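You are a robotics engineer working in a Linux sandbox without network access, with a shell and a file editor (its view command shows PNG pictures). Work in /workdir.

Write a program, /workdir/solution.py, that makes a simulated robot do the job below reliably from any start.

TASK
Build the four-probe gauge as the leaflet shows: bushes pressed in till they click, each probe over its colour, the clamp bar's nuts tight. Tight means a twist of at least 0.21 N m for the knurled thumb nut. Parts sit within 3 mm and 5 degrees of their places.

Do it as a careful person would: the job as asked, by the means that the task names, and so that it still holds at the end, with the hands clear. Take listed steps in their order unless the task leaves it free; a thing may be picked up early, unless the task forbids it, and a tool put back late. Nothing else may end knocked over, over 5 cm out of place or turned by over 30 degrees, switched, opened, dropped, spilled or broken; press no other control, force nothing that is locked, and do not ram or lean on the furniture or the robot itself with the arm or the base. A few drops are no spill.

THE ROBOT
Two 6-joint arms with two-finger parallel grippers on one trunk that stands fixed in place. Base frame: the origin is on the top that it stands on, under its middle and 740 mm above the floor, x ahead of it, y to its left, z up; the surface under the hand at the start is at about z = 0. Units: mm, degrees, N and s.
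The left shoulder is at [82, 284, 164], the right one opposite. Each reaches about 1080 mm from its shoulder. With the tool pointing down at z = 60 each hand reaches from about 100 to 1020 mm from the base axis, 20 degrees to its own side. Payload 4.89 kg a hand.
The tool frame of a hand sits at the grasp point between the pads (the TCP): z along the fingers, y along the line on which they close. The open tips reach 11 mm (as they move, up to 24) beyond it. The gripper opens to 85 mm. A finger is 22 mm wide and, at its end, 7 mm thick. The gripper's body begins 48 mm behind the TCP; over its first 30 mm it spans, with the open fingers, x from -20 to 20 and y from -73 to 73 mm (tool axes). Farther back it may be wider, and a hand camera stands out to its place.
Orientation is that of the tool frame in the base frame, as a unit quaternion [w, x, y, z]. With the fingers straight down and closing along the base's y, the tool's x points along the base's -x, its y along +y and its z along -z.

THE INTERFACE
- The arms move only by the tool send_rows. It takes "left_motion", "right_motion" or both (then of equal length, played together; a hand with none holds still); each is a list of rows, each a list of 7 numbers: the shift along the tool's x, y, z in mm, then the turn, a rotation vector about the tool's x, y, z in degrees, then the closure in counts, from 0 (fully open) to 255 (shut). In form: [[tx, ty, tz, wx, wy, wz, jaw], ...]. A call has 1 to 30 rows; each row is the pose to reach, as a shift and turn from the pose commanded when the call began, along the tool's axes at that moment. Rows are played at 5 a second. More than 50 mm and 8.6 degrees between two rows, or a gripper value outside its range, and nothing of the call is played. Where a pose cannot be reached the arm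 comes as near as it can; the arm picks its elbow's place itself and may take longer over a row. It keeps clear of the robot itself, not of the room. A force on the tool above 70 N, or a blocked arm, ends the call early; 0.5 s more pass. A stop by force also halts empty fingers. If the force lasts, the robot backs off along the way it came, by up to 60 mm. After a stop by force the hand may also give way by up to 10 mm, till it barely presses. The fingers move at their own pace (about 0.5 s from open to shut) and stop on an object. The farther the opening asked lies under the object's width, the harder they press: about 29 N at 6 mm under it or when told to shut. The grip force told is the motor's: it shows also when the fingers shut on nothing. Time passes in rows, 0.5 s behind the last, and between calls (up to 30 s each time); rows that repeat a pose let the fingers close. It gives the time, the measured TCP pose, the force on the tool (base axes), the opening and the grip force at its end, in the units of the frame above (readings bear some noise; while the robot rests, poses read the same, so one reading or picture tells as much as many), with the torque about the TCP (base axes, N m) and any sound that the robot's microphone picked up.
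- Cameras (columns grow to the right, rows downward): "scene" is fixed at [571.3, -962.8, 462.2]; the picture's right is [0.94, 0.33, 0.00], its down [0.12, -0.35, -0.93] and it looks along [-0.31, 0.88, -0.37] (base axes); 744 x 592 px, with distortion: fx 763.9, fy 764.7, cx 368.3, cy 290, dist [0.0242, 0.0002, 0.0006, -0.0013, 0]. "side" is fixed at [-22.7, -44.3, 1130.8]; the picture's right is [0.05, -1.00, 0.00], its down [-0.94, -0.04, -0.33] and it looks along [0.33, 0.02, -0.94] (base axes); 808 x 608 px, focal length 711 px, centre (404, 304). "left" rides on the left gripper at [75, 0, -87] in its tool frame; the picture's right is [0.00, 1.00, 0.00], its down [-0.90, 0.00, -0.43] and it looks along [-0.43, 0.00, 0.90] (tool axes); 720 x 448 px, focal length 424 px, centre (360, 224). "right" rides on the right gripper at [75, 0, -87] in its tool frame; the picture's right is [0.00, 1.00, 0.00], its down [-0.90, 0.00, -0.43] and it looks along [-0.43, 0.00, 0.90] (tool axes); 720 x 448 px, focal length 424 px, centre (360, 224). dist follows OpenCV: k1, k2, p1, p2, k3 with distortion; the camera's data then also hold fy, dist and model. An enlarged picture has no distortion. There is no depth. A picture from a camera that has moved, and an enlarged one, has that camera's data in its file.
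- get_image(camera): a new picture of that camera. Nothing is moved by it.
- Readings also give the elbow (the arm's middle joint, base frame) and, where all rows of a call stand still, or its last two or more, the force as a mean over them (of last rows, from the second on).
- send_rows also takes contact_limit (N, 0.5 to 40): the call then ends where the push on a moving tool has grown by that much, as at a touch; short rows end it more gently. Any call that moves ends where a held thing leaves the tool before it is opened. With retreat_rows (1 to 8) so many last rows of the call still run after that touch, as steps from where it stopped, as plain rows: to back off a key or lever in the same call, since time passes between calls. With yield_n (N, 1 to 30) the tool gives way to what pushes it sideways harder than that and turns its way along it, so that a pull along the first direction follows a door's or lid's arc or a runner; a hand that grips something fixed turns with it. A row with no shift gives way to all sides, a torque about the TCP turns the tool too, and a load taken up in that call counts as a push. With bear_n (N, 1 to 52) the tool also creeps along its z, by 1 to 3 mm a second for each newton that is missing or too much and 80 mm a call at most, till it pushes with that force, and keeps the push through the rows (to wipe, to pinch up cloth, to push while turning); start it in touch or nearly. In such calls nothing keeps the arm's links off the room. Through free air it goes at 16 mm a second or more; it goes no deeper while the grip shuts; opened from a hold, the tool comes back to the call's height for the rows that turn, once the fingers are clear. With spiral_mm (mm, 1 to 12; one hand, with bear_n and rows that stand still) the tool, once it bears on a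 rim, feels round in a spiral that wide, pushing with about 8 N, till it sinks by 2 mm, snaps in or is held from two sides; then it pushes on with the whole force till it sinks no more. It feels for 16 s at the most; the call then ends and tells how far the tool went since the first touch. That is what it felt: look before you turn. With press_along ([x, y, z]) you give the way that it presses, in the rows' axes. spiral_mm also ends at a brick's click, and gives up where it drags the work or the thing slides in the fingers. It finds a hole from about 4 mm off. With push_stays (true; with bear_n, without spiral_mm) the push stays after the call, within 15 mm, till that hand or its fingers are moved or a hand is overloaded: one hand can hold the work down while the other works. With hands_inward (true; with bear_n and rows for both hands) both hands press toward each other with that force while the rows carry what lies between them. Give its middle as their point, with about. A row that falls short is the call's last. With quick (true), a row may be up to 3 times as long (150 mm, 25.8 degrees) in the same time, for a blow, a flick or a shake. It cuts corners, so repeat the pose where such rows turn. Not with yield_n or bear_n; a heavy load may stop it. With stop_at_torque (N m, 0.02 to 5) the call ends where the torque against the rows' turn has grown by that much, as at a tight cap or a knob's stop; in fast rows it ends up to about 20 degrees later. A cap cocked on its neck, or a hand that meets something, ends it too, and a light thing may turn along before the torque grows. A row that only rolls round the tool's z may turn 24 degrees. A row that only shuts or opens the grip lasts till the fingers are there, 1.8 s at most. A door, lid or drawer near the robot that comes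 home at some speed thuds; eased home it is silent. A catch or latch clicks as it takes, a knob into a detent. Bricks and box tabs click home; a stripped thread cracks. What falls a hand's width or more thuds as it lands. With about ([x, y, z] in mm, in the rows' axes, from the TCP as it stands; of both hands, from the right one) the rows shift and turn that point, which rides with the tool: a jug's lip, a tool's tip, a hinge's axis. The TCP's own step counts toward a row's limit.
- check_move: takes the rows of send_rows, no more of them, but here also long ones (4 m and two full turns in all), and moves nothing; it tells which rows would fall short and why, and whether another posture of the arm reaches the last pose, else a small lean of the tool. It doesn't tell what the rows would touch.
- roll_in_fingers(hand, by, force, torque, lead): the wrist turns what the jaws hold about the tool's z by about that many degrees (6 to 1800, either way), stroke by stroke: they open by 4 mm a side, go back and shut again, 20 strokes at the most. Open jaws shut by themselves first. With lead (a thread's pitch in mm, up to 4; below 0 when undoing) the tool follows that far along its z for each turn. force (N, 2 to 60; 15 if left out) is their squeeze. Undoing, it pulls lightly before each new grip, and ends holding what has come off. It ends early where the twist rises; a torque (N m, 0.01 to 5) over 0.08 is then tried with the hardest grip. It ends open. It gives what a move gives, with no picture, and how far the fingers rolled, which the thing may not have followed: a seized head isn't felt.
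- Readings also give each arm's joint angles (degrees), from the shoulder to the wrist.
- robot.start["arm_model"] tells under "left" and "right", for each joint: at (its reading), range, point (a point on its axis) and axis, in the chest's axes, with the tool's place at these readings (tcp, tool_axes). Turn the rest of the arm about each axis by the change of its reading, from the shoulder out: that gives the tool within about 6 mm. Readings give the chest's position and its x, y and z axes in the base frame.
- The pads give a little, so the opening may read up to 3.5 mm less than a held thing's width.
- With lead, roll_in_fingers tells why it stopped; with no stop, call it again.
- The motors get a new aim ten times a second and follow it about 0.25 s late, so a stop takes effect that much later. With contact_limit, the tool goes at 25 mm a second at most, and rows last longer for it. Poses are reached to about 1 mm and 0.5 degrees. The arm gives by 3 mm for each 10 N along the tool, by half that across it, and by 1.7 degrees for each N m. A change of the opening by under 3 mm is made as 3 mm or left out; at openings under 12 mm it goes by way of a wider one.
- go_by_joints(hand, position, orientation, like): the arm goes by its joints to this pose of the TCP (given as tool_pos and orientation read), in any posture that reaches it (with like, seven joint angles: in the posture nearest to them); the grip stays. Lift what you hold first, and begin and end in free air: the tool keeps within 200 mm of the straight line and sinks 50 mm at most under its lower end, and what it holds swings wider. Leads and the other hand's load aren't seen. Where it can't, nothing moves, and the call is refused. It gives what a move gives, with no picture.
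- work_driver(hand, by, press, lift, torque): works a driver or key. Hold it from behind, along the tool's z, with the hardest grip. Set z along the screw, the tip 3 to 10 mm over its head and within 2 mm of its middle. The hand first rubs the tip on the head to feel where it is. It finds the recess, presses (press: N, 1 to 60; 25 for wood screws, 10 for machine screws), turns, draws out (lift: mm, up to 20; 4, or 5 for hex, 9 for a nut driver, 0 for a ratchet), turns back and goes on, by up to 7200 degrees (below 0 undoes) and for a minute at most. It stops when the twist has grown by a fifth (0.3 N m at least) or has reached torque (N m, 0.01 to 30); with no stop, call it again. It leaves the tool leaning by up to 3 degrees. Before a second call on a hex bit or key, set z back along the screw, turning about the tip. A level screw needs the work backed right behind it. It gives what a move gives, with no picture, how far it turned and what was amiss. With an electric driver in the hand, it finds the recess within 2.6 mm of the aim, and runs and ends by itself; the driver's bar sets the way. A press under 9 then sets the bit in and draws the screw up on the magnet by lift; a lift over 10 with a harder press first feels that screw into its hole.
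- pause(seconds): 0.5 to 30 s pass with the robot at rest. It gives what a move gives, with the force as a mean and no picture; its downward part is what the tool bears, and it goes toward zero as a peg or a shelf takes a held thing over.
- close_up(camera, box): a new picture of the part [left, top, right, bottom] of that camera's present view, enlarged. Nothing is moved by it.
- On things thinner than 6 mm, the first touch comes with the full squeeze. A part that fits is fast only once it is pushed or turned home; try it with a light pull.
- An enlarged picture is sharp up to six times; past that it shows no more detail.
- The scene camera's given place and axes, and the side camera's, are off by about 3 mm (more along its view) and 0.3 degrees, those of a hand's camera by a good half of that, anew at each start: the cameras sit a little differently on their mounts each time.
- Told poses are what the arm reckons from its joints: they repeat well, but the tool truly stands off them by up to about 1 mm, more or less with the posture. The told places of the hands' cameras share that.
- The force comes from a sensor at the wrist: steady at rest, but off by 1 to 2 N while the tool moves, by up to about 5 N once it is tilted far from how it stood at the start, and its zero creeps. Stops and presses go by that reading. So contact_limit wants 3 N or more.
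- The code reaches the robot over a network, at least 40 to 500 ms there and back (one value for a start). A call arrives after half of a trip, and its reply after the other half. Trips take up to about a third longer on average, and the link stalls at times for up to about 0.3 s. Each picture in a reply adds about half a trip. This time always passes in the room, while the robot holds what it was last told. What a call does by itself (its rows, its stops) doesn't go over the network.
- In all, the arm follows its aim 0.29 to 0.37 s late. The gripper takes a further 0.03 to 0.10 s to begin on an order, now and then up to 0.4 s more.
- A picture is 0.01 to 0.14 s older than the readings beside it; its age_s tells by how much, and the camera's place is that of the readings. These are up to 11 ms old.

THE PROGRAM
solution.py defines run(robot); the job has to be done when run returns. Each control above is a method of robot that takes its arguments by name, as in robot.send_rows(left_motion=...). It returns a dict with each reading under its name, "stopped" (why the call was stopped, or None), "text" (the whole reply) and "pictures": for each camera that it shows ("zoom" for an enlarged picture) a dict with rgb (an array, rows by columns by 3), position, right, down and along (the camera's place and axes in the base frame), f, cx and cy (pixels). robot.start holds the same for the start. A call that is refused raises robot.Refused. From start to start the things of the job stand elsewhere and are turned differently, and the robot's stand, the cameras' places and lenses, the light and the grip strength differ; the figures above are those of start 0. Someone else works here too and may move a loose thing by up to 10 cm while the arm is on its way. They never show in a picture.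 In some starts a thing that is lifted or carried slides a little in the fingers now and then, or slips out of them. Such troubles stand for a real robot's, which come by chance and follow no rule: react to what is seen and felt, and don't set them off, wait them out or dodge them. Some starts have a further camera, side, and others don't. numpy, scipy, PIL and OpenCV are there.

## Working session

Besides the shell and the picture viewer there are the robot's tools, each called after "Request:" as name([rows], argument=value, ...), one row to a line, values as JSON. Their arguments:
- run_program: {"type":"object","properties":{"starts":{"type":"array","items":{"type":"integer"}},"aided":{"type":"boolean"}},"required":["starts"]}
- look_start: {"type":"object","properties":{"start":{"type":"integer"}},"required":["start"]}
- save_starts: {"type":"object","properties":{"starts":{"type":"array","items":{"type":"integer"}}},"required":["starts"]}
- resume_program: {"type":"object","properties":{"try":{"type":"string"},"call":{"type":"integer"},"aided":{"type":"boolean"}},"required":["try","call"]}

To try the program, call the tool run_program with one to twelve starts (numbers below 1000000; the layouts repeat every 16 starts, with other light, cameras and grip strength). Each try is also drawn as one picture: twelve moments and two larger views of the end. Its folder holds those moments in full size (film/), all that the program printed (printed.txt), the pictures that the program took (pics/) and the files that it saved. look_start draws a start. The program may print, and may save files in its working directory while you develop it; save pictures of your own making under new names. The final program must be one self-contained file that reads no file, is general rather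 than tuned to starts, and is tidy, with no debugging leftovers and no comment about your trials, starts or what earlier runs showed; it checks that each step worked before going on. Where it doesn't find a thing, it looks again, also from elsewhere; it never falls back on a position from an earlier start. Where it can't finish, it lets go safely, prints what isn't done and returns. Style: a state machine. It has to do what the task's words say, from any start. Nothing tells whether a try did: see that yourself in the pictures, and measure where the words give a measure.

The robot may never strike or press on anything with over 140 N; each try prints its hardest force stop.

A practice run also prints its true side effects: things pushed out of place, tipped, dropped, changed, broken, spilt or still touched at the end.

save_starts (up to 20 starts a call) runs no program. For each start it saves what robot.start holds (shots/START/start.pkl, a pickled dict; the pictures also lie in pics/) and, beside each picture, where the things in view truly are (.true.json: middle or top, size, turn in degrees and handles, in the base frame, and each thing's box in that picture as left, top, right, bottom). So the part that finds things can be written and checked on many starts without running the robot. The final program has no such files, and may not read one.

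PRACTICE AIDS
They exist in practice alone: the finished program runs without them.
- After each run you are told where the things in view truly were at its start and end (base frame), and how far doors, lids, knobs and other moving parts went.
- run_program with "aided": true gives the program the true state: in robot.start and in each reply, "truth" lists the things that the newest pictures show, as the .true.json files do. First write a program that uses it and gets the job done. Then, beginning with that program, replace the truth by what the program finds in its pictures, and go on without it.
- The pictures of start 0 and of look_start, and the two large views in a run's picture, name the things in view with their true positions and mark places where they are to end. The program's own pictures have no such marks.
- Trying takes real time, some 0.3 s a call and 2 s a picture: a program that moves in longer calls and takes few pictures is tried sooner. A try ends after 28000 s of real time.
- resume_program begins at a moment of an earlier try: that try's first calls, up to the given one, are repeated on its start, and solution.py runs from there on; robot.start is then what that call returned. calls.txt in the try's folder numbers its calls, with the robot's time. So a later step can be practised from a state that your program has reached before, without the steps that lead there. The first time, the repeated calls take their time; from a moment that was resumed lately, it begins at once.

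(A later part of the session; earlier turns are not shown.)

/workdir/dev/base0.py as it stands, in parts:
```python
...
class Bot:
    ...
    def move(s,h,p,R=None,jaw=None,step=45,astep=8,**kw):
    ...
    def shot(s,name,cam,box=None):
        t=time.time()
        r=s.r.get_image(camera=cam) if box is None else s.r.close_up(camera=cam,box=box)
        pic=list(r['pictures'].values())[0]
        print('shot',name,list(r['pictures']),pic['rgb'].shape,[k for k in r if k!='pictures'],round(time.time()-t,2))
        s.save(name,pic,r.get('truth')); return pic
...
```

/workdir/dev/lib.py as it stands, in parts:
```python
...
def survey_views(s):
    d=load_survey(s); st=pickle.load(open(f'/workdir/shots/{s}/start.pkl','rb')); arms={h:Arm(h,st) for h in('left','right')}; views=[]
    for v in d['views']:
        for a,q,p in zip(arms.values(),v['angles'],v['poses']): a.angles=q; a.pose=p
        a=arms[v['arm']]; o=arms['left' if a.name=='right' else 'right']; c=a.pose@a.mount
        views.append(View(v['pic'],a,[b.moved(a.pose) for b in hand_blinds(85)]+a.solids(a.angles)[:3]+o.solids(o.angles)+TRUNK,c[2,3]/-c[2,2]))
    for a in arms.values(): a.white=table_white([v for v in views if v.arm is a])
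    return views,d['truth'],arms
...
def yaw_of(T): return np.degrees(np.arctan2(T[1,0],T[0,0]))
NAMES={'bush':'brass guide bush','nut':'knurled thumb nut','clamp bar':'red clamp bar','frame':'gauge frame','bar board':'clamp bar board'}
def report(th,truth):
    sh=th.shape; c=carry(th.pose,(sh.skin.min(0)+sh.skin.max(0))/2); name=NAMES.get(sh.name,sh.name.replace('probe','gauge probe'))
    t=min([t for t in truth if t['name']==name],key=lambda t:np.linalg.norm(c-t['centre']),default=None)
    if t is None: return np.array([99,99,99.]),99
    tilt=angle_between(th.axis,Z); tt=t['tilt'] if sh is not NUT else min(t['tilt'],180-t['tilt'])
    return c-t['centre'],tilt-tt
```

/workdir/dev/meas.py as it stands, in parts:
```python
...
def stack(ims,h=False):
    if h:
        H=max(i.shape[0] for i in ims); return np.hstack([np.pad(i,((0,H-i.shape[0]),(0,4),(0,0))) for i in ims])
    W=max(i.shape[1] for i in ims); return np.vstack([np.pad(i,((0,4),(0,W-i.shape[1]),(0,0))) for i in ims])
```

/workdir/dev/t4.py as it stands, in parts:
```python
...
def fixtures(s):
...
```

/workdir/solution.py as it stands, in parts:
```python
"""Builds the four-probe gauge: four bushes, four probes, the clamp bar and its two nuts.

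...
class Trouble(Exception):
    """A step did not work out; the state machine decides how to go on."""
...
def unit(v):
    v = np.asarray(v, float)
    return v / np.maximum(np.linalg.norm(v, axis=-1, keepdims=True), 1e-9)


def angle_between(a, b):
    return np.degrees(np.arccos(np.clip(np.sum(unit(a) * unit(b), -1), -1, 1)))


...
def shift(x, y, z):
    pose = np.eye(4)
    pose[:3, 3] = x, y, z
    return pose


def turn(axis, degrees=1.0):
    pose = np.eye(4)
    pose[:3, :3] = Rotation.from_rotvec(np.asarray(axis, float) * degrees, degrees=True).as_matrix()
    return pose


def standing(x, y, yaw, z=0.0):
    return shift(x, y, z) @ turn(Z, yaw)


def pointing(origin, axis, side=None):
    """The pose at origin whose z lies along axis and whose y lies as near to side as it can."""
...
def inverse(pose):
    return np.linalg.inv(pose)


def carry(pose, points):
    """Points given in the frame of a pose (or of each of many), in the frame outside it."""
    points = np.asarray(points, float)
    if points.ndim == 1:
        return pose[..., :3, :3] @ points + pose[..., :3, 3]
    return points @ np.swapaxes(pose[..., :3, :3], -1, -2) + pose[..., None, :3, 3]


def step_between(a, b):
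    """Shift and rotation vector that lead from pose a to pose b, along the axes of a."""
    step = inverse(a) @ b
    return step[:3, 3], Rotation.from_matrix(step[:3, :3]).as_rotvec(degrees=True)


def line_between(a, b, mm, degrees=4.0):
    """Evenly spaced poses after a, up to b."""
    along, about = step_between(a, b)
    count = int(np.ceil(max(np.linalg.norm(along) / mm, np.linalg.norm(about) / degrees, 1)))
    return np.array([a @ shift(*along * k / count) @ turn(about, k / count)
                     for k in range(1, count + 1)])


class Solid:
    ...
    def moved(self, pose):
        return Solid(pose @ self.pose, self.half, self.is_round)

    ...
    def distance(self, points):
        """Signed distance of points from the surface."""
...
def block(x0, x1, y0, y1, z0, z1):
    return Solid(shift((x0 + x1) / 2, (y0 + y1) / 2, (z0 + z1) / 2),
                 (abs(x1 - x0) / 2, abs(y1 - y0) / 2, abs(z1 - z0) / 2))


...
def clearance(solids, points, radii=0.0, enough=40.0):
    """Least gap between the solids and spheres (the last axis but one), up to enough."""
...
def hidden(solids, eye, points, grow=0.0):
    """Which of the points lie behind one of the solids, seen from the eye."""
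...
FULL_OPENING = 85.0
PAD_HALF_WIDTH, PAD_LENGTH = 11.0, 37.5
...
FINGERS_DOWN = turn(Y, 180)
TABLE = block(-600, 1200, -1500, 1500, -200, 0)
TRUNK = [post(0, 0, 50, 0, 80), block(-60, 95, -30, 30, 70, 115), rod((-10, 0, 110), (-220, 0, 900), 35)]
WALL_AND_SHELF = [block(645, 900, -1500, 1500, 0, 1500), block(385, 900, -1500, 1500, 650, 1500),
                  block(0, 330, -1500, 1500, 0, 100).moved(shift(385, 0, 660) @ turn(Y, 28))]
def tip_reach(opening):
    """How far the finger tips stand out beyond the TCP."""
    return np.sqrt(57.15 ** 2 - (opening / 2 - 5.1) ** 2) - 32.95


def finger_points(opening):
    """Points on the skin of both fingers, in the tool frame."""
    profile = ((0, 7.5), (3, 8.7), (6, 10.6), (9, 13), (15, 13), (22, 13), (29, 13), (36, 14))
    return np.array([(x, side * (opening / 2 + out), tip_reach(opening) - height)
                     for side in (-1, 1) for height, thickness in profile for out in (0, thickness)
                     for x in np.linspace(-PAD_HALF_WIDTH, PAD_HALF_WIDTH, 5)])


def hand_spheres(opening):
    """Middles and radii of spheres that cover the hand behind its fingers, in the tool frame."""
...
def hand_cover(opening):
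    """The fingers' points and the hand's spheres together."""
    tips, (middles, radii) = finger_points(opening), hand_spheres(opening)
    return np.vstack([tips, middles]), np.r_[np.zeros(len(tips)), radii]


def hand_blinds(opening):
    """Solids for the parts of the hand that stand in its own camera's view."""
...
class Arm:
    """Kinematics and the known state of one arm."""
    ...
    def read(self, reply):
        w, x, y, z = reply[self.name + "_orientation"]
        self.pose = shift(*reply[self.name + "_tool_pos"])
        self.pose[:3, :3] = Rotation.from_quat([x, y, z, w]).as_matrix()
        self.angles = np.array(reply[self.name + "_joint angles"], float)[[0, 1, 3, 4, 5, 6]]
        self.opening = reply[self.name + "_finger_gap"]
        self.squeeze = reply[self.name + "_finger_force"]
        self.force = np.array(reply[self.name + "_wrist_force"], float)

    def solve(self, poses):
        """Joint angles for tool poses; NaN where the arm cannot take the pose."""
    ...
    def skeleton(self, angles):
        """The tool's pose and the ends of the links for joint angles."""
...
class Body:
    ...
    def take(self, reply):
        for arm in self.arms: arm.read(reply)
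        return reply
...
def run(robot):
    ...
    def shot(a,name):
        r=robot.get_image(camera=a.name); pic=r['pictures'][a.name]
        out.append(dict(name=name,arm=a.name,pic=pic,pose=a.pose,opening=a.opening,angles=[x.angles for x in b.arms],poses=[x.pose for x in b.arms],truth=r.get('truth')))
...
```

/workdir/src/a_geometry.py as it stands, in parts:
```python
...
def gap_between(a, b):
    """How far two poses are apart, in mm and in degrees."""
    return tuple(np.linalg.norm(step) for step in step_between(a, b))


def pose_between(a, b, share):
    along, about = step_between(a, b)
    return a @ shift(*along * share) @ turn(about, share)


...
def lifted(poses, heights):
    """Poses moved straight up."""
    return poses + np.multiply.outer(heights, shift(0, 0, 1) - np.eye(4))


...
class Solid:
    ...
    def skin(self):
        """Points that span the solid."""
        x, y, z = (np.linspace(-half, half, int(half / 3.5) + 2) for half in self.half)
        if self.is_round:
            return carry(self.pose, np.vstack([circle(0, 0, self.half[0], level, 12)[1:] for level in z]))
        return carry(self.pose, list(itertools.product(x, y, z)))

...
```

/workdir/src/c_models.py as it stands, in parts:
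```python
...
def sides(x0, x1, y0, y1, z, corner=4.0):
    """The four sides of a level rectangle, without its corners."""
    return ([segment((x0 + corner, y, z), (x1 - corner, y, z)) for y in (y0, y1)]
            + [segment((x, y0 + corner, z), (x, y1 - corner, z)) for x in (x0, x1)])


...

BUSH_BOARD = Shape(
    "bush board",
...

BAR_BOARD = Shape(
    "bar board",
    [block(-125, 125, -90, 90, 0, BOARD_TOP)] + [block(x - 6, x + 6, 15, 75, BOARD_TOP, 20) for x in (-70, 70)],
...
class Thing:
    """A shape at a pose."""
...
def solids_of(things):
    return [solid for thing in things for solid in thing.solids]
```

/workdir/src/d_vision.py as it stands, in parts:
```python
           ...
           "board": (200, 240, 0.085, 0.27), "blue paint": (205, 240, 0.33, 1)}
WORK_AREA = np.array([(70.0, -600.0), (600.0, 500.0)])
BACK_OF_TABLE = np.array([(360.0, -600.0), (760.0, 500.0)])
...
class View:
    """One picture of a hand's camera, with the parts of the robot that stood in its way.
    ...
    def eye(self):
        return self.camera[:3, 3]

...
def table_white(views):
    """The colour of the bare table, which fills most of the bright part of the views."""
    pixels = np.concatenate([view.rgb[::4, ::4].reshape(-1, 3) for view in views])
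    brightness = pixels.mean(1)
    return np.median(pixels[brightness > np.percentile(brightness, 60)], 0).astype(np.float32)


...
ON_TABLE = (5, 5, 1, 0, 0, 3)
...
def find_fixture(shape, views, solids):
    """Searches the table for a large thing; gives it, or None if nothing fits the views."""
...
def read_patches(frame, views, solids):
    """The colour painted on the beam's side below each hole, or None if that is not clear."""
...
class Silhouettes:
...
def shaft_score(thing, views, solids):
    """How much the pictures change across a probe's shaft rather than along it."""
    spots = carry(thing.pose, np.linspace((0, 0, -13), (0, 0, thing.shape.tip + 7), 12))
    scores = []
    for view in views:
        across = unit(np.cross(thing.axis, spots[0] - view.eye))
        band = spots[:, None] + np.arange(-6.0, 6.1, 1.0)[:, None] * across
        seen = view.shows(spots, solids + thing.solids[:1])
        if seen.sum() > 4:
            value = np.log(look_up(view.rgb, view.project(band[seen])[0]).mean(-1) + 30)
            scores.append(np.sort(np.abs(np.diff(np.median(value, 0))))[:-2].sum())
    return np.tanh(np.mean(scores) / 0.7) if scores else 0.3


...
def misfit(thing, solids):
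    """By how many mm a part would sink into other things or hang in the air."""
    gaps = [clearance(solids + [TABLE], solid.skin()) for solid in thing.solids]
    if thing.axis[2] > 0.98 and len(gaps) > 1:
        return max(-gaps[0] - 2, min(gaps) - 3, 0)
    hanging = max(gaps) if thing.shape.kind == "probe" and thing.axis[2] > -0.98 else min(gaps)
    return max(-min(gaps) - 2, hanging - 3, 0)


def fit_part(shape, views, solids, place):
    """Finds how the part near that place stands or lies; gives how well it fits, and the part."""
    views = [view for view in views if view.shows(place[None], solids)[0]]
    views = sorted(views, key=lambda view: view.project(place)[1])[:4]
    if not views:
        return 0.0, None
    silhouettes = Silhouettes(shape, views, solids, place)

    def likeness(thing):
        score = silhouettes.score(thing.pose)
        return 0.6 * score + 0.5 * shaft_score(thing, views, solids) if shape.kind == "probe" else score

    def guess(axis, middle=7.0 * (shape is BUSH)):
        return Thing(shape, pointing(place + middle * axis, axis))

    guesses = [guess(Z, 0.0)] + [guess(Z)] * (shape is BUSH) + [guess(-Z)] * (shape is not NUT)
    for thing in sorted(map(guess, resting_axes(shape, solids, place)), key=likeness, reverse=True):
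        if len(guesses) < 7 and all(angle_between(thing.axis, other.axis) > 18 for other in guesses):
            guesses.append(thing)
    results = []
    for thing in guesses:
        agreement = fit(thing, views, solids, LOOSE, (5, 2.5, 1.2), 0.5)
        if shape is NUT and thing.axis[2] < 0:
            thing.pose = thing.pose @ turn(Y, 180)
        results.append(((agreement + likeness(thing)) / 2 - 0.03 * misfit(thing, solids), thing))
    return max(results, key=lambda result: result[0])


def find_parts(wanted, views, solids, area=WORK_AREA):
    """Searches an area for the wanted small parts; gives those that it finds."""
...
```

View /workdir/v/m.png

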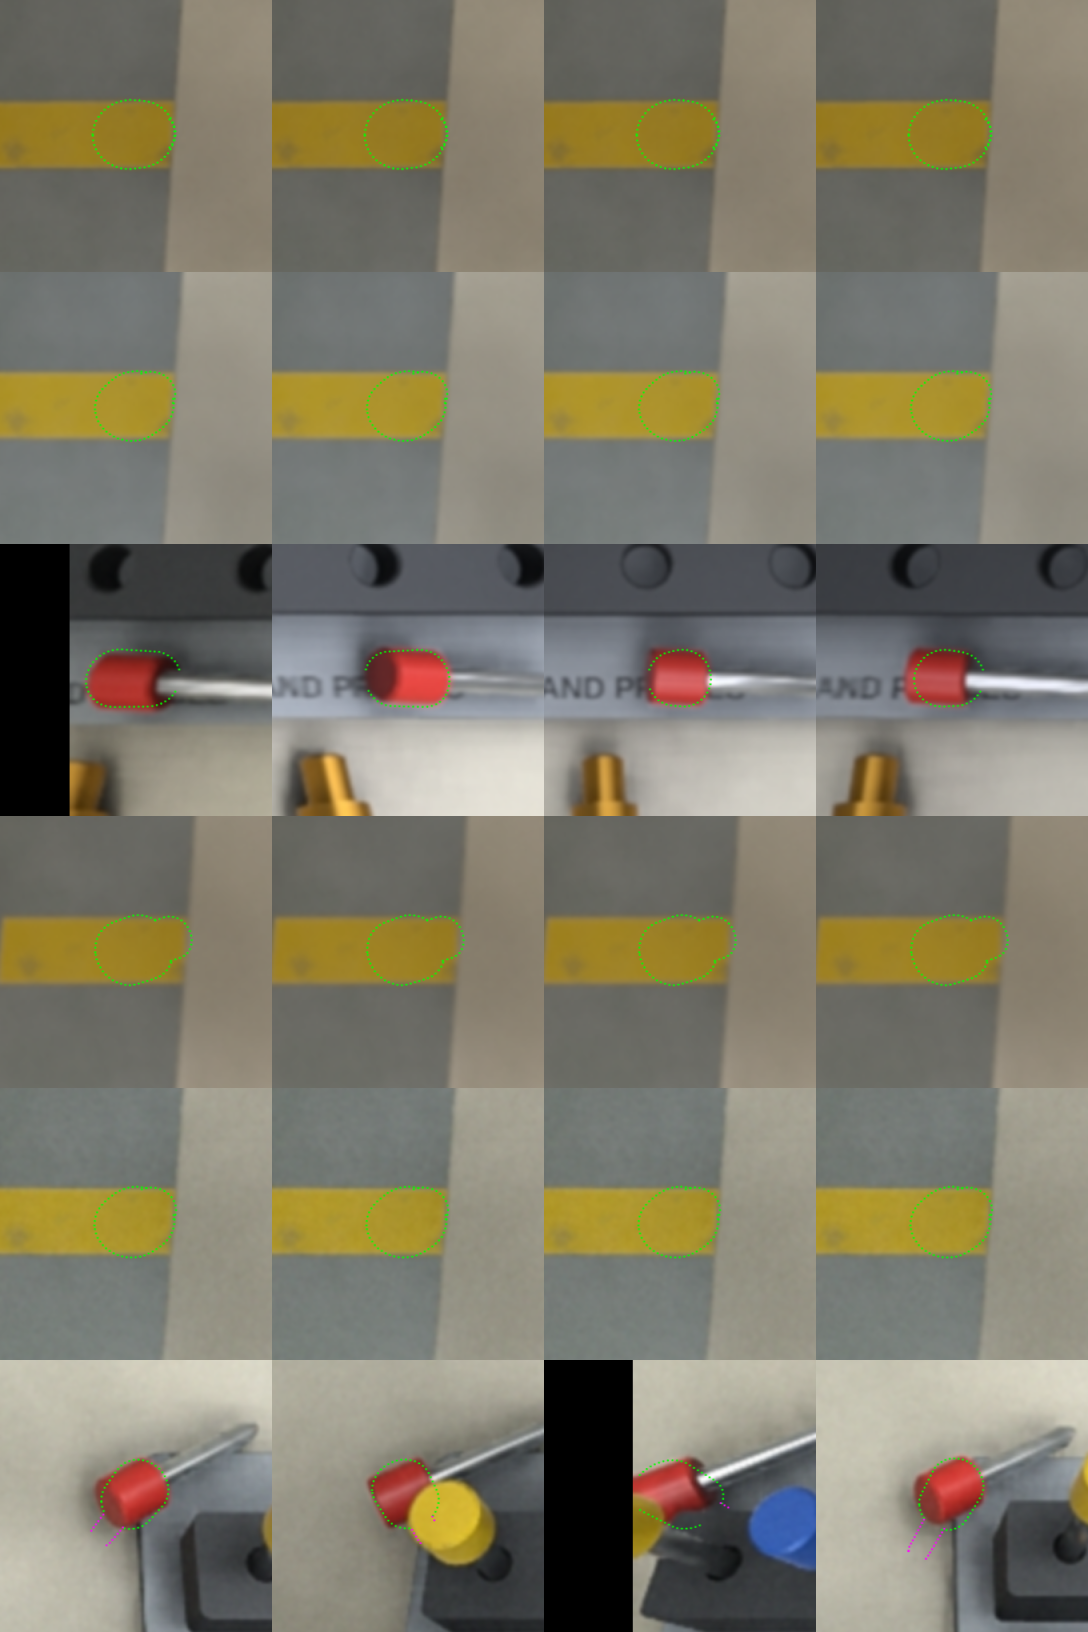

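```bash
cd /workdir; python3 - <<'E'
p='src/d_vision.py'; s=open(p).read()
s=s.replace("        return max(-gaps[0] - 2, min(gaps) - 3, 0)\n","        return max(-gaps[0] - 2, min(gaps) - 3, -thing.skin[:, 2].min() - 2, 0)\n")
s=s.replace("""        results.append(((agreement + likeness(thing)) / 2 - 0.03 * misfit(thing, solids), thing))
""","""        score = (agreement + likeness(thing)) / 2 - 0.03 * misfit(thing, solids)
        results.append((score * (1.0 if len(views) > 1 else 0.6), thing))
""")
s=s.replace("WORK_AREA = np.array([(70.0, -600.0), (600.0, 500.0)])","WORK_AREA = np.array([(70.0, -600.0), (620.0, 485.0)])")
open(p,'w').write(s)
E
cat > src/e_motion.py <<'E'
# --------------------------------------------------------------------------------------------
# Moving
# --------------------------------------------------------------------------------------------

LEVEL = 158.0  # Hands travel with their lowest point above this height, clear of all the work.
HAND_GAP, LINK_GAP = 4.0, 24.0


def raised(poses, opening, load=None):
    """Poses moved straight up, as far as needed, to the travelling level."""
    points, radii = hand_cover(opening, load)
    return lifted(poses, np.maximum(LEVEL - (carry(poses, points)[..., 2] - radii).min(-1), 0))


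class Body:
    """Both arms: their moves, grips and pictures. One arm works while the other is parked."""

    def __init__(self, robot):
        self.robot, self.sounds = robot, []
        self.arms = [Arm(name, robot.start) for name in ("left", "right")]
        self.chance = np.random.default_rng(0)

    def other(self, arm):
        return self.arms[arm is self.arms[0]]

    def nearest_first(self, point):
        return sorted(self.arms, key=lambda arm: np.linalg.norm(arm.shoulder - point))

    @staticmethod
    def parking(arm):
        return shift(320, 610 * arm.side, 270) @ FINGERS_DOWN

    def leeway(self, arm, poses, opening, solids, neighbour=None):
        """By how much hand and links keep more than a safe distance; below 0 they do not.

        neighbour are the other arm's joint angles, if it is not parked.
        """
        other, angles = self.other(arm), arm.solve(poses)
        robot = TRUNK + other.solids(other.solve(self.parking(other)) if neighbour is None else neighbour)
        room = solids + [TABLE] + WALL_AND_SHELF
        valid, result = ~np.isnan(angles[..., 0]), np.full(poses.shape[:-2], -np.inf)
        if valid.any():
            middles, radii = hand_spheres(opening)
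            middles = carry(poses[valid], middles)
            result[valid] = np.minimum.reduce([clearance(room, middles, radii, 20) - HAND_GAP,
                                               clearance(robot, middles, radii) - LINK_GAP,
                                               arm.room(angles[valid], room + robot) - LINK_GAP])
        return result

    def access(self, arm, poses, opening, solids, load=None):
        """The least leeway on the way straight down to each pose from the travelling level."""
        tops = raised(poses, opening, load)
        ways = np.stack([poses + share * (tops - poses) for share in (0, 0.2, 0.5, 1)])
        return self.leeway(arm, ways, opening, solids).min(0)

    def call(self, control, **arguments):
        try:
            reply = getattr(self.robot, control)(**arguments)
        except self.robot.Refused as refusal:
            raise Trouble(f"{control} was refused: {refusal}") from None
        for arm in self.arms:
            arm.read(reply)
        self.sounds.append(str(reply.get("heard") or ""))
        return reply

    def play(self, arm, poses, **options):
        """Sends one call's rows; gives why it was stopped, if it was."""
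        counts = float(np.clip(255 * (1 - arm.jaw / FULL_OPENING), 0, 255))
        rows = [np.concatenate(step_between(arm.commanded, pose)).tolist() + [counts] for pose in poses]
        stopped = self.call("send_rows", **{arm.name + "_motion": rows}, **options)["stopped"]
        arm.commanded = arm.pose if stopped else poses[-1]
        return stopped

    def set_jaw(self, arm, opening):
        arm.jaw = min(opening, FULL_OPENING)
        self.play(arm, [arm.commanded] * 4)

    def glide(self, arm, poses, mm=40.0, degrees=7.2):
        """Follows a path through free air, easing in and out."""
        poses = np.concatenate([[arm.commanded], poses])
        effort = [max(*np.divide(gap_between(a, b), (mm, degrees)), 1e-6) for a, b in zip(poses, poses[1:])]
        effort = np.r_[0, np.cumsum(effort)]
        calls = int(np.ceil(effort[-1] / 24))
        count = int(np.ceil(effort[-1] / calls)) + 2
        pace = np.minimum(1, np.minimum(np.arange(1, count + 1), np.arange(count, 0, -1)) / 3 + 0.17)
        for call in range(calls):
            marks = (call + np.cumsum(pace) / pace.sum()) * effort[-1] / calls
            places = np.interp(marks, effort, np.arange(len(poses)) * (1 - 1e-9))
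            rows = [pose_between(poses[int(place)], poses[int(place) + 1], place % 1) for place in places]
            stopped = self.play(arm, rows + rows[-1:])
            if stopped or np.any(np.greater(gap_between(arm.commanded, arm.pose), (8, 4))):
                arm.commanded = arm.pose
                raise Trouble(f"the {arm.name} arm fell short ({stopped})")
            # Rows count from a pose that is never told, so its estimate follows the readings.
            arm.commanded = pose_between(arm.commanded, arm.pose, 0.3)

    def creep(self, arm, goal, step, limit):
        """Goes straight to the goal by short rows; tells whether a touch ended the move."""
        start = arm.commanded
        poses, way = line_between(start, goal, step, 2.0), goal[:3, 3] - start[:3, 3]
        for first in range(0, len(poses), 30):
            if self.play(arm, poses[first:first + 30], contact_limit=limit):
                on_line = pose_between(start, goal, (arm.pose[:3, 3] - start[:3, 3]) @ way / max(way @ way, 1e-6))
                if np.all(np.less(gap_between(on_line, arm.pose), (3, 2))):
                    arm.commanded = on_line
                return True
        return False

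    def rise(self, arm):
        top = raised(arm.commanded, arm.opening, arm.load)
        if top[2, 3] > arm.commanded[2, 3] + 2:
            self.glide(arm, [top], 25)

    def route(self, arm, goal, opening, solids):
        """A path by the joints from where the arm is to the goal, round whatever is in the way."""
        start, end = arm.solve(arm.commanded), arm.solve(goal)
        if np.isnan(start[0]):
            start = arm.angles.copy()
        start[5] += 360 * np.round((arm.angles[5] - start[5]) / 360)
        neighbour = self.other(arm).angles
        points, radii = hand_cover(opening, arm.load)

        def safety(poses):
            cover = carry(poses, points)
            return np.minimum.reduce([self.leeway(arm, poses, opening, solids, neighbour),
                                      (cover[..., 2] - radii).min(-1) - LEVEL + 4,
                                      clearance(solids, cover, radii, 20) - 8])

        least = np.clip(safety(np.array([arm.commanded, goal])).min(), -30, 0) - 3
        for spread in np.linspace(0, 1, 250) ** 0.7 if not np.isnan(end[0]) else ():
            bulge = spread * self.chance.normal(size=6) * (35, 25, 30, 45, 30, 40)
            count = int(np.max(np.abs(end - start) + 2 * np.abs(bulge)) / 3) + 3
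            shares = np.linspace(0, 1, count)[1:, None]
            poses = arm.skeleton(start + shares * (end - start) + np.sin(np.pi * shares) * bulge)[0]
            if safety(poses).min() > least:
                return poses
        raise Trouble(f"no way is free for the {arm.name} arm")

    def park(self, arm, solids):
        if gap_between(arm.pose, self.parking(arm))[0] > 10:
            self.rise(arm)
            self.glide(arm, self.route(arm, self.parking(arm), arm.opening, solids))

    def travel(self, arm, goal, solids, opening=None):
        """Up to the travelling level, over to the goal and straight down to it."""
        self.park(self.other(arm), solids)
        self.rise(arm)
        arm.jaw = arm.jaw if opening is None else min(opening, FULL_OPENING)
        opening = arm.opening if arm.load else arm.jaw
        top = raised(goal, opening, arm.load)
        self.glide(arm, self.route(arm, top, opening, solids))
        if top[2, 3] > goal[2, 3] + 0.5:
            self.glide(arm, [goal], 20)

    def look(self, arm, target=None, height=None, at_load=False):
        """A picture from the hand; with height an enlarged one, of so many mm round the target."""
        camera = arm.pose @ arm.mount
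        spot = Z * camera[2, 3] / max(-camera[2, 2], 0.6) if target is None else carry(inverse(camera), target)
        if height is None:
            picture = self.call("get_image", camera=arm.name)["pictures"][arm.name]
        else:
            size = arm.picture_size
            half = size / 2 * np.clip(height * arm.focal / spot[2] / size[1], 0.17, 0.95)
            middle = np.clip(spot[:2] / spot[2] * arm.focal + size / 2, half, size - half)
            box = np.round(np.r_[middle - half, middle + half]).astype(int).tolist()
            picture = self.call("close_up", camera=arm.name, box=box)["pictures"]["zoom"]
        other = self.other(arm)
        own = hand_blinds(arm.opening) + (arm.load.solids if arm.load and not at_load else [])
        blinds = [solid.moved(arm.pose) for solid in own] + arm.solids(arm.angles)[:3]
        return View(picture, arm, blinds + other.solids(other.angles) + TRUNK, spot[2])
E
cat > src/f_plan.py <<'E'
# --------------------------------------------------------------------------------------------
# Planning looks, grasps and placements
# --------------------------------------------------------------------------------------------

RELEASE = 7.0  # How much wider than a part the fingers open to let it go.
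HOVER = 45.0


class Slot:
    """A place in the frame for one part.

    The part rests at seat. It enters stroke above that, and may be let go up to drop above it.
    It may be brought there by a hand that leans from the vertical by up to lean.
    """

    def __init__(self, shape, x, z, stroke, drop, lean):
        self.shape, self.seat = shape, shift(x, 0, z)
        self.stroke, self.drop, self.lean = stroke, drop, lean
        self.filled = self.done = False
        self.setbacks = 0

    @property
    def name(self):
        return f"{self.shape.name} at {self.seat[0, 3]:+.0f} mm"


def slots_for(colours):
    """The leaflet's steps, in their order."""
    return ([Slot(BUSH, x, BEAM_TOP + 5.7, 14.8, 6, 66) for x in HOLES]
            + [Slot(PROBES[colour], x, BUSH_TOP + 9, PROBE_LENGTHS[colour] - 18, 10, 66)
               for x, colour in zip(HOLES, colours)]
            + [Slot(BAR, 0, POST_TOP, STUD_TOP - POST_TOP, 0, 15)]
            + [Slot(NUT, x, STUD_TOP + 3.1, 4.4, 0, 35) for x in STUDS])


def squeeze_cost(gap, ample):
    return (np.maximum(ample - gap, 0) / 1.5) ** 2


def swing_cost(arm, poses):
    return np.nan_to_num(np.abs(arm.solve(poses) - arm.angles).max(-1), nan=1e6) / 180


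def pinches(part):
    """Ways to pinch a part: line of closing, points that the pads must cover, width, awkwardness."""
    shape, axis = part.shape, part.axis
    if shape is BAR:
        for sign in (-1, 1):
            yield sign * part.pose[:3, 0], carry(part.pose, [(0, -5, 21), (0, 5, 21)]), 50.0, 0
        return
    level = pointing(part.at, axis, np.cross(Z, axis) if abs(axis[2]) < 0.999 else None)
    for index, (radius, low, high) in enumerate(shape.sections):
        span = np.array([0.3, 0.7]) * min(high - low, 16) + 1.5 * index
        spots = part.at + np.outer(high - span, axis)
        for roll in range(0, 360, 12):
            yield (level @ turn(Z, roll))[:3, 1], spots, 2.0 * radius, 2.5 * index
    if abs(axis[2]) < 0.45:
        ends = part.at + np.outer((shape.tip, shape.top), axis)
        for across in (axis, -axis, unit(axis * (1, 1, 0)), -unit(axis * (1, 1, 0))):
            yield across, ends, np.ptp(part.skin @ across), 2.0


def fit_fingers(tool, spots, width, part, fixed, loose):
    """Where on the pads a part is best taken, and from what opening: cost, pose and opening."""
    offsets = np.array([(x, 0, depth - tip_reach(width)) for x in (-8, -4, 0, 4, 8) for depth in range(2, 13)])
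    poses = np.repeat(tool[None], len(offsets), 0)
    poses[:, :3, 3] = carry(tool, offsets)
    on_pad = carry(inverse(tool), spots) - offsets[:, None]
    cover = np.minimum(PAD_HALF_WIDTH - np.abs(on_pad[..., 0]), tip_reach(width) - on_pad[..., 2]).min(1)
    shut = carry(poses, finger_points(width))
    floor_gap = clearance(fixed, shut, enough=4)
    usable = (cover > (0.8 if width > 30 else -1.2)) & (floor_gap > 0.9) & (clearance(loose, shut, enough=4) > 0)
    usable &= clearance(part.solids, shut, enough=4) > -0.4
    if not usable.any():
        return None
    poses, on_pad, options = poses[usable], on_pad[usable].mean(1), []
    base = (0.45 * np.maximum(4.5 - cover[usable], 0) + 0.4 * np.maximum(2 - floor_gap[usable], 0)
            + 0.02 * np.abs(on_pad[:, 0]) + 0.02 * (tip_reach(width) - on_pad[:, 2]))
    for side in (2.5, 4.0, 6.5):
        if width + 2 * side <= FULL_OPENING:
            fingers = carry(poses, finger_points(width + 2 * side))
            # A hand is stopped by touch on its way down, so gaps below count less than those beside it.
            gap = np.minimum.reduce([clearance(fixed + loose, fingers + 4 * Z, enough=6),
                                     clearance(loose, fingers, enough=6) + 2,
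                                     clearance(part.solids, fingers, enough=6), np.full(len(poses), side)])
            costs = np.where((gap > 0.3) & (clearance(fixed, fingers, enough=4) > 0.6),
                             base + squeeze_cost(gap, 5), np.inf)
            options.append((costs.min(), poses[costs.argmin()], width + 2 * side))
    best = min(options, key=lambda option: option[0], default=None)
    return best if best and np.isfinite(best[0]) else None


class Planner:
    """Chooses poses that the arms can take without touching anything they should not."""

    def __init__(self, body, bench):
        self.body, self.bench = body, bench

    def viewpoints(self, arm, points, solids, count, distance=0.0):
        """Poses at the travelling level from which a hand sees the points from different sides."""
        target, opening = points.mean(0), arm.opening if arm.load else FULL_OPENING
        poses = np.array([turn(Z, yaw) @ FINGERS_DOWN @ turn(Y, pitch)
                          for yaw in np.arange(0, 360, 20) + self.body.chance.uniform(0, 20) for pitch in (-12, 3, 18)])
        cameras = poses @ arm.mount
        heights = raised(poses, opening, arm.load)[:, 2, 3] + cameras[:, 2, 3] + 1
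        ways = cameras[:, :3, 2]
        eyes = target - ways * np.maximum((heights - target[2]) / -ways[:, 2], distance)[:, None]
        poses[:, :3, 3] = eyes - cameras[:, :3, 3]
        merit = np.array([1 - hidden(solids, eye, points, -0.6).mean() for eye in eyes]) * 2
        merit[self.body.leeway(arm, poses, opening, solids) < 3] = -np.inf
        merit -= 0.4 * swing_cost(arm, poses)
        chosen, apart = [], np.full(len(poses), 48.0)
        while len(chosen) < count and np.isfinite(merit.max()):
            best = np.argmax(merit + apart / 30)
            chosen.append(best)
            apart, merit[best] = np.minimum(apart, angle_between(ways, ways[best])), -np.inf
        rolls = arm.solve(poses[chosen])[:, 5]
        order = np.argsort(rolls * (1 if chosen and arm.angles[5] < rolls.mean() else -1))
        return poses[chosen][order]

    def grasp(self, part, slots, unrest):
        """The best way to take a part: to put it in a slot if that can be, else to lay it out better.

        unrest shuffles the choice, so that a grasp that has failed is not just tried again.
        """
        body, shape, solids = self.body, part.shape, self.bench.solids(part)
        floor = block(-900, 1200, -1500, 1500, -200, np.clip(part.skin[:, 2].min(), -1, 3))
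        near = [solid for solid in solids if solid.distance(part.at) < 130]
        loose = solids_of(other for other in self.bench.loose if other is not part)
        fixed = [floor] + [solid for solid in self.bench.fixed_solids() if solid.distance(part.at) < 130]
        ways = []
        for across, spots, width, awkward in pinches(part):
            aside = abs(90 - angle_between(across, Z))
            for pitch in range(-60, 61, 10) if aside < 30 else ():
                tool = pointing(spots.mean(0), across[2] * across - Z, across) @ turn(Y, pitch)
                lean = angle_between(tool[:3, 2], -part.axis)
                cost = awkward + (aside / 15) ** 2 + (pitch / 50) ** 2
                if not awkward and lean <= slots[0].lean:
                    blind = lean > 22 and tool[:3, 0] @ part.axis > 0 and shape is not BUSH
                    ways.append((cost + (lean / 40) ** 2 + 3 * blind, tool, spots, width, True))
                if shape is not BAR:
                    ways.append((cost + 5, tool, spots, width, False))
        options = []
        for rank, arm in enumerate(body.nearest_first(part.at)):
            tools = np.array([tool @ shift(0, 0, 5 - tip_reach(width)) for _, tool, _, width, _ in ways])
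            for way, leeway in zip(ways, body.leeway(arm, tools, 30, near)):
                if leeway > -6:
                    options.append((way[0] + 0.7 * rank + unrest * body.chance.random(), arm) + way[1:])
        best = None
        for cost, arm, tool, spots, width, direct in sorted(options, key=lambda option: option[0]):
            if best and cost > best.cost:
                break
            fingers = fit_fingers(tool, spots, width, part, fixed, loose)
            if not fingers or best and cost + fingers[0] > best.cost:
                continue
            extra, pose, opening = fingers
            across = pose[:3, 1]
            hover = shift(*HOVER * unit(Z - across[2] * across)) @ pose
            load = self.as_held(part, pose)
            leeway = min(body.access(arm, np.array([pose, hover]), opening, solids, load))
            cost += extra + max(6 - leeway, 0) / 6
            if leeway < 0 or best and cost > best.cost:
                continue
            if self.placement(arm, load, width, slots, solids) if direct else self.lay_out(arm, load, width, solids):
                best = SimpleNamespace(cost=cost, arm=arm, pose=pose, hover=hover, opening=opening,
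                                       width=width, load=load, direct=direct)
        return best

    @staticmethod
    def as_held(part, tool):
        """The part in the tool's frame; a turned part is rolled so that its y is the tool's."""
        load = part.moved(inverse(tool))
        if part.shape is not BAR and abs(load.axis[1]) < 0.5:
            load.pose = pointing(load.at, load.axis, Y)
        return load

    def placement(self, arm, load, width, slots, solids):
        """The slot and the turn of the hand in which a held part goes in with the most room."""
        best = None
        for slot in slots:
            yaws = (0, 180) if slot.shape is BAR else range(0, 360, 10)
            seats = np.array([slot.seat @ turn(Z, yaw) for yaw in yaws])
            tools = self.bench.frame.pose @ seats @ inverse(load.pose)
            fingers = carry(tools, np.vstack([finger_points(width), finger_points(width + RELEASE)]))
            drops = np.arange(slot.drop + 5.0)
            gaps = np.array([clearance(solids, fingers + drop * Z, enough=6) for drop in drops])
            first = np.argmax(gaps >= 1.5, 0)
            usable = (gaps.max(0) >= 1.5) & (first <= slot.drop)
            if not usable.any():
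                continue
            seats, first, gaps = seats[usable], first[usable], gaps[:, usable]
            tools = lifted(tools[usable], drops[first])
            leeway = self.body.access(arm, tools, width + RELEASE, solids, load)
            costs = (squeeze_cost(gaps[first + 4, np.arange(len(first))], 5) + 0.1 * first
                     + np.maximum(8 - leeway, 0) / 4 + swing_cost(arm, tools))
            k = np.argmin(np.where(leeway >= 0, costs, np.inf))
            if leeway[k] >= 0 and not (best and best.cost <= costs[k]):
                best = SimpleNamespace(cost=costs[k], slot=slot, seat=seats[k], drop=drops[first[k]])
        return best

    def lay_out(self, arm, load, width, solids):
        """A pose in which to put a held part down on the free table, where it is easy to take."""
        shape, rests = load.shape, []
        for extra, tilt in enumerate((0, 20) if shape is NUT else (84, 100, 114)):
            tools = np.array([turn(Y, tilt) @ turn(Z, roll) for roll in range(0, 360, 5)]) @ inverse(load.pose)
            tool = tools[tools[:, 2, 2].argmin()]
            points, radii = hand_cover(width + RELEASE, load)
            low = carry(tool, load.skin)[:, 2].min()
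            height = max(0.8 - low, (np.where(radii > 0, HAND_GAP + 1, 0.8) + radii - carry(tool, points)[:, 2]).max())
            steep = angle_between(tool[:3, 2], -Z)
            if height + low < 5 and steep < 62:
                rests.append((0.5 * extra + (steep / 45) ** 2 + (height + low) / 3, lifted(tool, height)))
        if not rests:
            return None
        tool = min(rests, key=lambda rest: rest[0])[1]
        spots = np.array([(x, y, 10.0) for x in range(150, 501, 25) for y in range(-230, 421, 25)])
        costs = (np.linalg.norm(spots - arm.pose[:3, 3], axis=1) / 500
                 + np.maximum(110 - clearance(solids + TRUNK, spots[:, None], enough=110), 0) / 15)
        places = np.array([standing(x, y, yaw) for x, y, _ in spots[np.argsort(costs)[:40]] for yaw in range(0, 360, 30)])
        # The part is laid so that the hand can next come at it aslant from its head's end.
        again = shift(0, 0, 12) @ turn(Y, 0 if shape is NUT else 45) @ FINGERS_DOWN @ shift(0, 0, -15)
        leeway = np.minimum(self.body.access(arm, places @ tool, width + RELEASE, solids, load),
                            self.body.access(arm, places @ again, 40, solids) + 4)
        costs = (np.repeat(np.sort(costs)[:40], 12) + np.maximum(10 - leeway, 0) / 5
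                 + 0.5 * swing_cost(arm, places @ tool))
        best = np.argmin(np.where(leeway >= 0, costs, np.inf))
        return SimpleNamespace(pose=places[best] @ tool) if leeway[best] >= 0 else None

    def upright(self, tips, opening, solids, sweep=0):
        """An arm and its pose with the finger tips straight over a point and room to roll by sweep."""
        yaws = np.arange(0, 360, 10)
        poses = np.array([shift(*tips + tip_reach(opening) * Z) @ turn(Z, yaw) @ FINGERS_DOWN for yaw in yaws])
        gaps = clearance(solids, carry(lifted(poses, 4), finger_points(opening)), enough=8)
        options = []
        for arm in self.body.arms:
            leeway = np.minimum(self.body.access(arm, poses, opening, solids), gaps - 2)
            leeway = np.min([np.roll(leeway, k) for k in range(-sweep // 10, sweep // 10 + 1)], 0)
            away = gap_between(arm.pose, self.body.parking(arm))[0] < 10
            costs = np.where(leeway >= 0, np.maximum(6 - leeway, 0) / 3 + swing_cost(arm, poses) + 3 * away, np.inf)
            options.append((costs.min(), arm, poses[costs.argmin()]))
        cost, arm, pose = min(options, key=lambda option: option[0])
        if not np.isfinite(cost):
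            raise Trouble("no hand can come straight over the place")
        return arm, pose
E
cat > src/g_job.py <<'E'
# --------------------------------------------------------------------------------------------
# The job
# --------------------------------------------------------------------------------------------

PRESS_FORCE, NUT_TORQUE = 34.0, 0.30
MOST_SETBACKS, MOST_SETBACKS_PER_SLOT = 30, 9
# Where a part is tried next when it lands on the rim, along and across the camera's line of sight.
SEARCH_PATTERN = ((0, 0), (0, 0), (1.4, 0), (-1.4, 0), (0, 1.2), (0, -1.2), (2.8, 0), (-2.8, 0))


class Bench:
    """What is known to be where."""

    def __init__(self):
        self.fixtures, self.loose, self.slots = {}, [], []

    @property
    def frame(self):
        return self.fixtures[FRAME]

    def seated(self, slot):
        return Thing(slot.shape, self.frame.pose @ slot.seat)

    def fitted(self, but=None):
        return [self.seated(slot) for slot in self.slots if slot.filled and slot is not but]

    def fixed_solids(self, but=None):
        solids = solids_of(thing for thing in self.fixtures.values() if thing is not but)
        if LEAFLET in self.fixtures:
            margin = block(-232, 232, 0, 312, -120, 9).moved(self.fixtures[LEAFLET].pose @ LEAFLET_FACE)
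        else:
            margin = block(0, 400, -1500, 1500, -200, 0).moved(shift(390, 0, 0) @ turn(Y, -62))
        return solids + [margin] + solids_of(self.fitted(but))

    def solids(self, but=None):
        """Everything on the table but one thing, or but the part in one slot."""
        return self.fixed_solids(but) + solids_of(thing for thing in self.loose if thing is not but)

    def refit(self, thing, views, doubt=ON_TABLE, reaches=(4, 2, 1.2), play=0.3):
        """Corrects the pose of a large thing if it still lies about there; tells whether it does."""
        trial = Thing(thing.shape, thing.pose)
        if fit(trial, views, self.solids(thing), doubt, reaches, play) < 0.4:
            return False
        thing.pose = trial.pose
        return True


class State(enum.Enum):
    WITHDRAW = enum.auto()
    SURVEY = enum.auto()
    CALIBRATE = enum.auto()
    LIST_PARTS = enum.auto()
    CHOOSE = enum.auto()
    EXAMINE = enum.auto()
    PICK = enum.auto()
    LAY_OUT = enum.auto()
    INSERT = enum.auto()
    CONFIRM = enum.auto()
    PRESS = enum.auto()
    TIGHTEN = enum.auto()
    INSPECT = enum.auto()
    RECOVER = enum.auto()
    FINISH = enum.auto()


class Job:
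    """Each state is a method that does its step, checks it and gives the next state."""

    def __init__(self, robot):
        self.body, self.bench = Body(robot), Bench()
        self.planner = Planner(self.body, self.bench)
        self.views, self.calibrated = [], False
        self.slot = self.part = self.grip = None
        self.setbacks = self.vain_surveys = 0

    def run(self, state=State.WITHDRAW):
        while state:
            try:
                state = getattr(self, state.name.lower())()
            except Trouble as trouble:
                print(f"{state.name.lower()}: {trouble}")
                self.setbacks += 1
                if self.slot:
                    self.slot.setbacks += 1
                if state is State.FINISH:
                    return
                spent = self.setbacks > MOST_SETBACKS or self.slot and self.slot.setbacks > MOST_SETBACKS_PER_SLOT
                state = State.FINISH if spent else State.RECOVER

    # ----- helpers

    def open_slots(self, shape=None):
        """The empty slots of the step that is due; with a shape, those for that part."""
        due = next(slot for slot in self.bench.slots if not slot.done).shape.name.split()[-1]
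        return [slot for slot in self.bench.slots
                if not slot.filled and slot.shape.name.endswith(due) and shape in (None, slot.shape)]

    def holder(self):
        return next((arm for arm in self.body.arms if arm.load), None)

    def check_grip(self, arm):
        if not -4.0 < arm.opening - self.grip.width < 2.0 or arm.squeeze < 6:
            name, arm.load = arm.load.shape.name, None
            raise Trouble(f"the {name} is not in the fingers")

    def look_round(self, points, solids, count, height=None, distance=0.0, arms=None):
        """Pictures of some points from different sides."""
        for arm in arms or self.body.nearest_first(points.mean(0)):
            poses = self.planner.viewpoints(arm, points, solids, count, distance)
            if len(poses) == count:
                views = []
                for pose in poses:
                    self.body.travel(arm, pose, self.bench.solids(), None if arm.load else FULL_OPENING)
                    views.append(self.body.look(arm, points.mean(0), height))
                return views
        raise Trouble("no hand can get a view of the place")

    def follow_frame(self, views):
        if not self.bench.refit(self.bench.frame, views, (2, 2, 0.3, 0, 0, 1)):
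            raise Trouble("the frame is not where it was")

    def measure_load(self, arm):
        """Finds how the held part sits in the fingers; gives by how far that has changed."""
        before = arm.load.moved(arm.pose)
        if before.shape is BAR:
            view, doubt = self.body.look(arm, at_load=True), (0.5, 3, 2, 4, 0.5, 1)
            slides = [shift(0, y, 0) for y in (0, -5, 5)]
        else:
            target = before.at + before.axis * (before.shape.tip + before.shape.top) / 2
            view = self.body.look(arm, target, 1.3 * (before.shape.top - before.shape.tip) + 35, True)
            doubt = (1.5, 0.4, 1.5, 0.7, 4, 0)
            slides = [np.eye(4)] + [shift(x, 0, z) for x, z in ((5, 0), (-5, 0), (0, 5), (0, -5))]
            slides += [turn(Y, tilt) for tilt in (-20, -10, 10, 20)]
        results = []
        for k, slide in enumerate(slides):
            thing = Thing(before.shape, before.pose @ slide)
            results.append((fit(thing, [view], self.bench.solids(), doubt, (3, 1.5, 0.8), 0.01) - 0.06 * (k > 0), thing))
        agreement, thing = max(results, key=lambda result: result[0])
        if agreement > 0.3:
            arm.load = thing.moved(inverse(view.tool))

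    def let_go(self, arm):
        self.body.set_jaw(arm, self.grip.width + RELEASE)
        arm.load = None
        self.body.glide(arm, [lifted(arm.commanded, 20)], 8)
        self.body.rise(arm)

    def sits(self, slot, views):
        """Whether the pictures show a slot's part in its place."""
        seated, solids = self.bench.seated(slot), self.bench.solids(slot)
        thing = Thing(slot.shape, seated.pose)
        agreement = fit(thing, views, solids, (1, 1, 3, 2, 2, 0), (3, 1.5, 1), 0.3)
        off = np.abs(thing.at - seated.at)
        return agreement > 0.4 and off[:2].max() < 2.2 and off[2] < 2.8 and angle_between(thing.axis, Z) < 8

    # ----- states

    def withdraw(self):
        """The hands start under the shelf, so they first come straight back."""
        for arm in self.body.arms:
            x, y, z = arm.pose[:3, 3]
            self.body.glide(arm, line_between(arm.commanded, shift(min(x, 350), y, min(z, 300)) @ FINGERS_DOWN, 20))
        return State.SURVEY

    def survey(self):
        """Pictures the whole table and finds the large things on it."""
        body, bench = self.body, self.bench
        self.views = []
        for arm in sorted(body.arms, key=lambda arm: gap_between(arm.pose, body.parking(arm))[0], reverse=True):
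            lanes = (330, 170, 20) if arm.side > 0 else (-430, -270, -110)
            poses = [shift(365, y, 250) @ FINGERS_DOWN for y in lanes]
            poses += [shift(280, y, 240) @ FINGERS_DOWN @ turn(Y, 17) for y in lanes[::-1]]
            for pose in poses:
                if self.vain_surveys:
                    aside = shift(*body.chance.uniform(-60, 60, 2), 0) @ pose @ turn(Z, body.chance.uniform(-90, 90))
                    pose = aside if body.leeway(arm, aside[None], FULL_OPENING, bench.solids())[0] > 3 else pose
                body.travel(arm, raised(pose, FULL_OPENING, arm.load), bench.solids(), None if arm.load else FULL_OPENING)
                self.views.append(body.look(arm))
            if arm.white is None:
                arm.white = table_white(self.views[-len(poses):])
        self.vain_surveys += 1
        bench.loose = []
        for shape in (FRAME, BUSH_BOARD, BAR_BOARD, LEAFLET):
            old = bench.fixtures.get(shape)
            if old and bench.refit(old, self.views):
                continue
            new = find_fixture(shape, self.views, solids_of(thing for thing in bench.fixtures.values() if thing is not old))
            if new and old and new.pose[:3, 0] @ old.pose[:3, 0] < 0 and shape is FRAME:
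                new.pose = new.pose @ turn(Z, 180)
            if new:
                bench.fixtures[shape] = new
            elif not old and (shape is FRAME or self.vain_surveys < 3):
                raise Trouble(f"the {shape.name} is not in the pictures")
        return State.LIST_PARTS if self.calibrated else State.CALIBRATE

    def calibrate(self):
        """Looks at the frame from all round: that tells how the cameras sit, and the probes' colours."""
        bench = self.bench
        for arm in self.body.arms[::-1]:
            patches = carry(bench.frame.pose, [(x, y, 61) for x in HOLES for y in (-23, 23)])
            views = self.look_round(patches, bench.solids(), 4, distance=270, arms=[arm])
            self.views += views
            mount, frame = arm.mount, Thing(FRAME, bench.frame.pose)
            if fit(frame, views, bench.solids(bench.frame), ON_TABLE, (6, 3, 1.5, 1), 0.3, (2, 2, 2.5, 0.2, 0.2, 0.2)) < 0.45:
                arm.mount = mount
                raise Trouble("the frame does not fit the pictures")
            bench.frame.pose = frame.pose
        colours = read_patches(bench.frame, self.views, bench.solids())
        if not colours:
            raise Trouble("the colours on the frame cannot be read")
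        bench.slots, self.calibrated = slots_for(colours), True
        for thing in bench.fixtures.values():
            bench.refit(thing, self.views)
        return State.LIST_PARTS

    def list_parts(self):
        """Finds the parts that are still to be fitted."""
        bench, holder = self.bench, self.holder()
        wanted = [slot.shape for slot in bench.slots if not slot.filled]
        if holder:
            wanted.remove(holder.load.shape)
        if BAR in wanted:
            wanted.remove(BAR)
            bench.loose = list(filter(None, [find_fixture(BAR, self.views, bench.solids())]))
        bench.loose += find_parts(wanted, self.views, bench.solids())
        self.views = []
        for slot, part in itertools.product(bench.slots, list(bench.loose)):
            if (part.shape is slot.shape and not slot.filled and part.axis[2] > 0.98
                    and np.linalg.norm(part.at - bench.seated(slot).at) < 4):
                slot.filled = True
                bench.loose.remove(part)
        return State.CHOOSE

    def choose(self):
        """Decides what comes next, in the leaflet's order."""
        bench = self.bench
        if self.holder():
            return State.INSERT if self.grip.direct else State.LAY_OUT
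        self.slot = next((slot for slot in bench.slots if slot.filled and not slot.done), None)
        if self.slot:
            return State.CONFIRM
        if all(slot.done for slot in bench.slots):
            return State.INSPECT
        slots = self.open_slots()
        parts = [part for part in bench.loose if any(part.shape is slot.shape for slot in slots)]
        self.slot = slots[0]
        if not parts:
            raise Trouble(f"no {slots[0].shape.name} is in the pictures")
        self.vain_surveys, unrest = 0, sum(slot.setbacks for slot in slots)
        self.part = max(parts, key=lambda part: clearance(bench.solids(part), part.at[None] + 8 * Z)
                        + 0.3 * part.at[2] + 15 * unrest * self.body.chance.random())
        self.slot = self.open_slots(self.part.shape)[0]
        return State.EXAMINE

    def examine(self):
        """Measures the chosen part and all that is near it from close by."""
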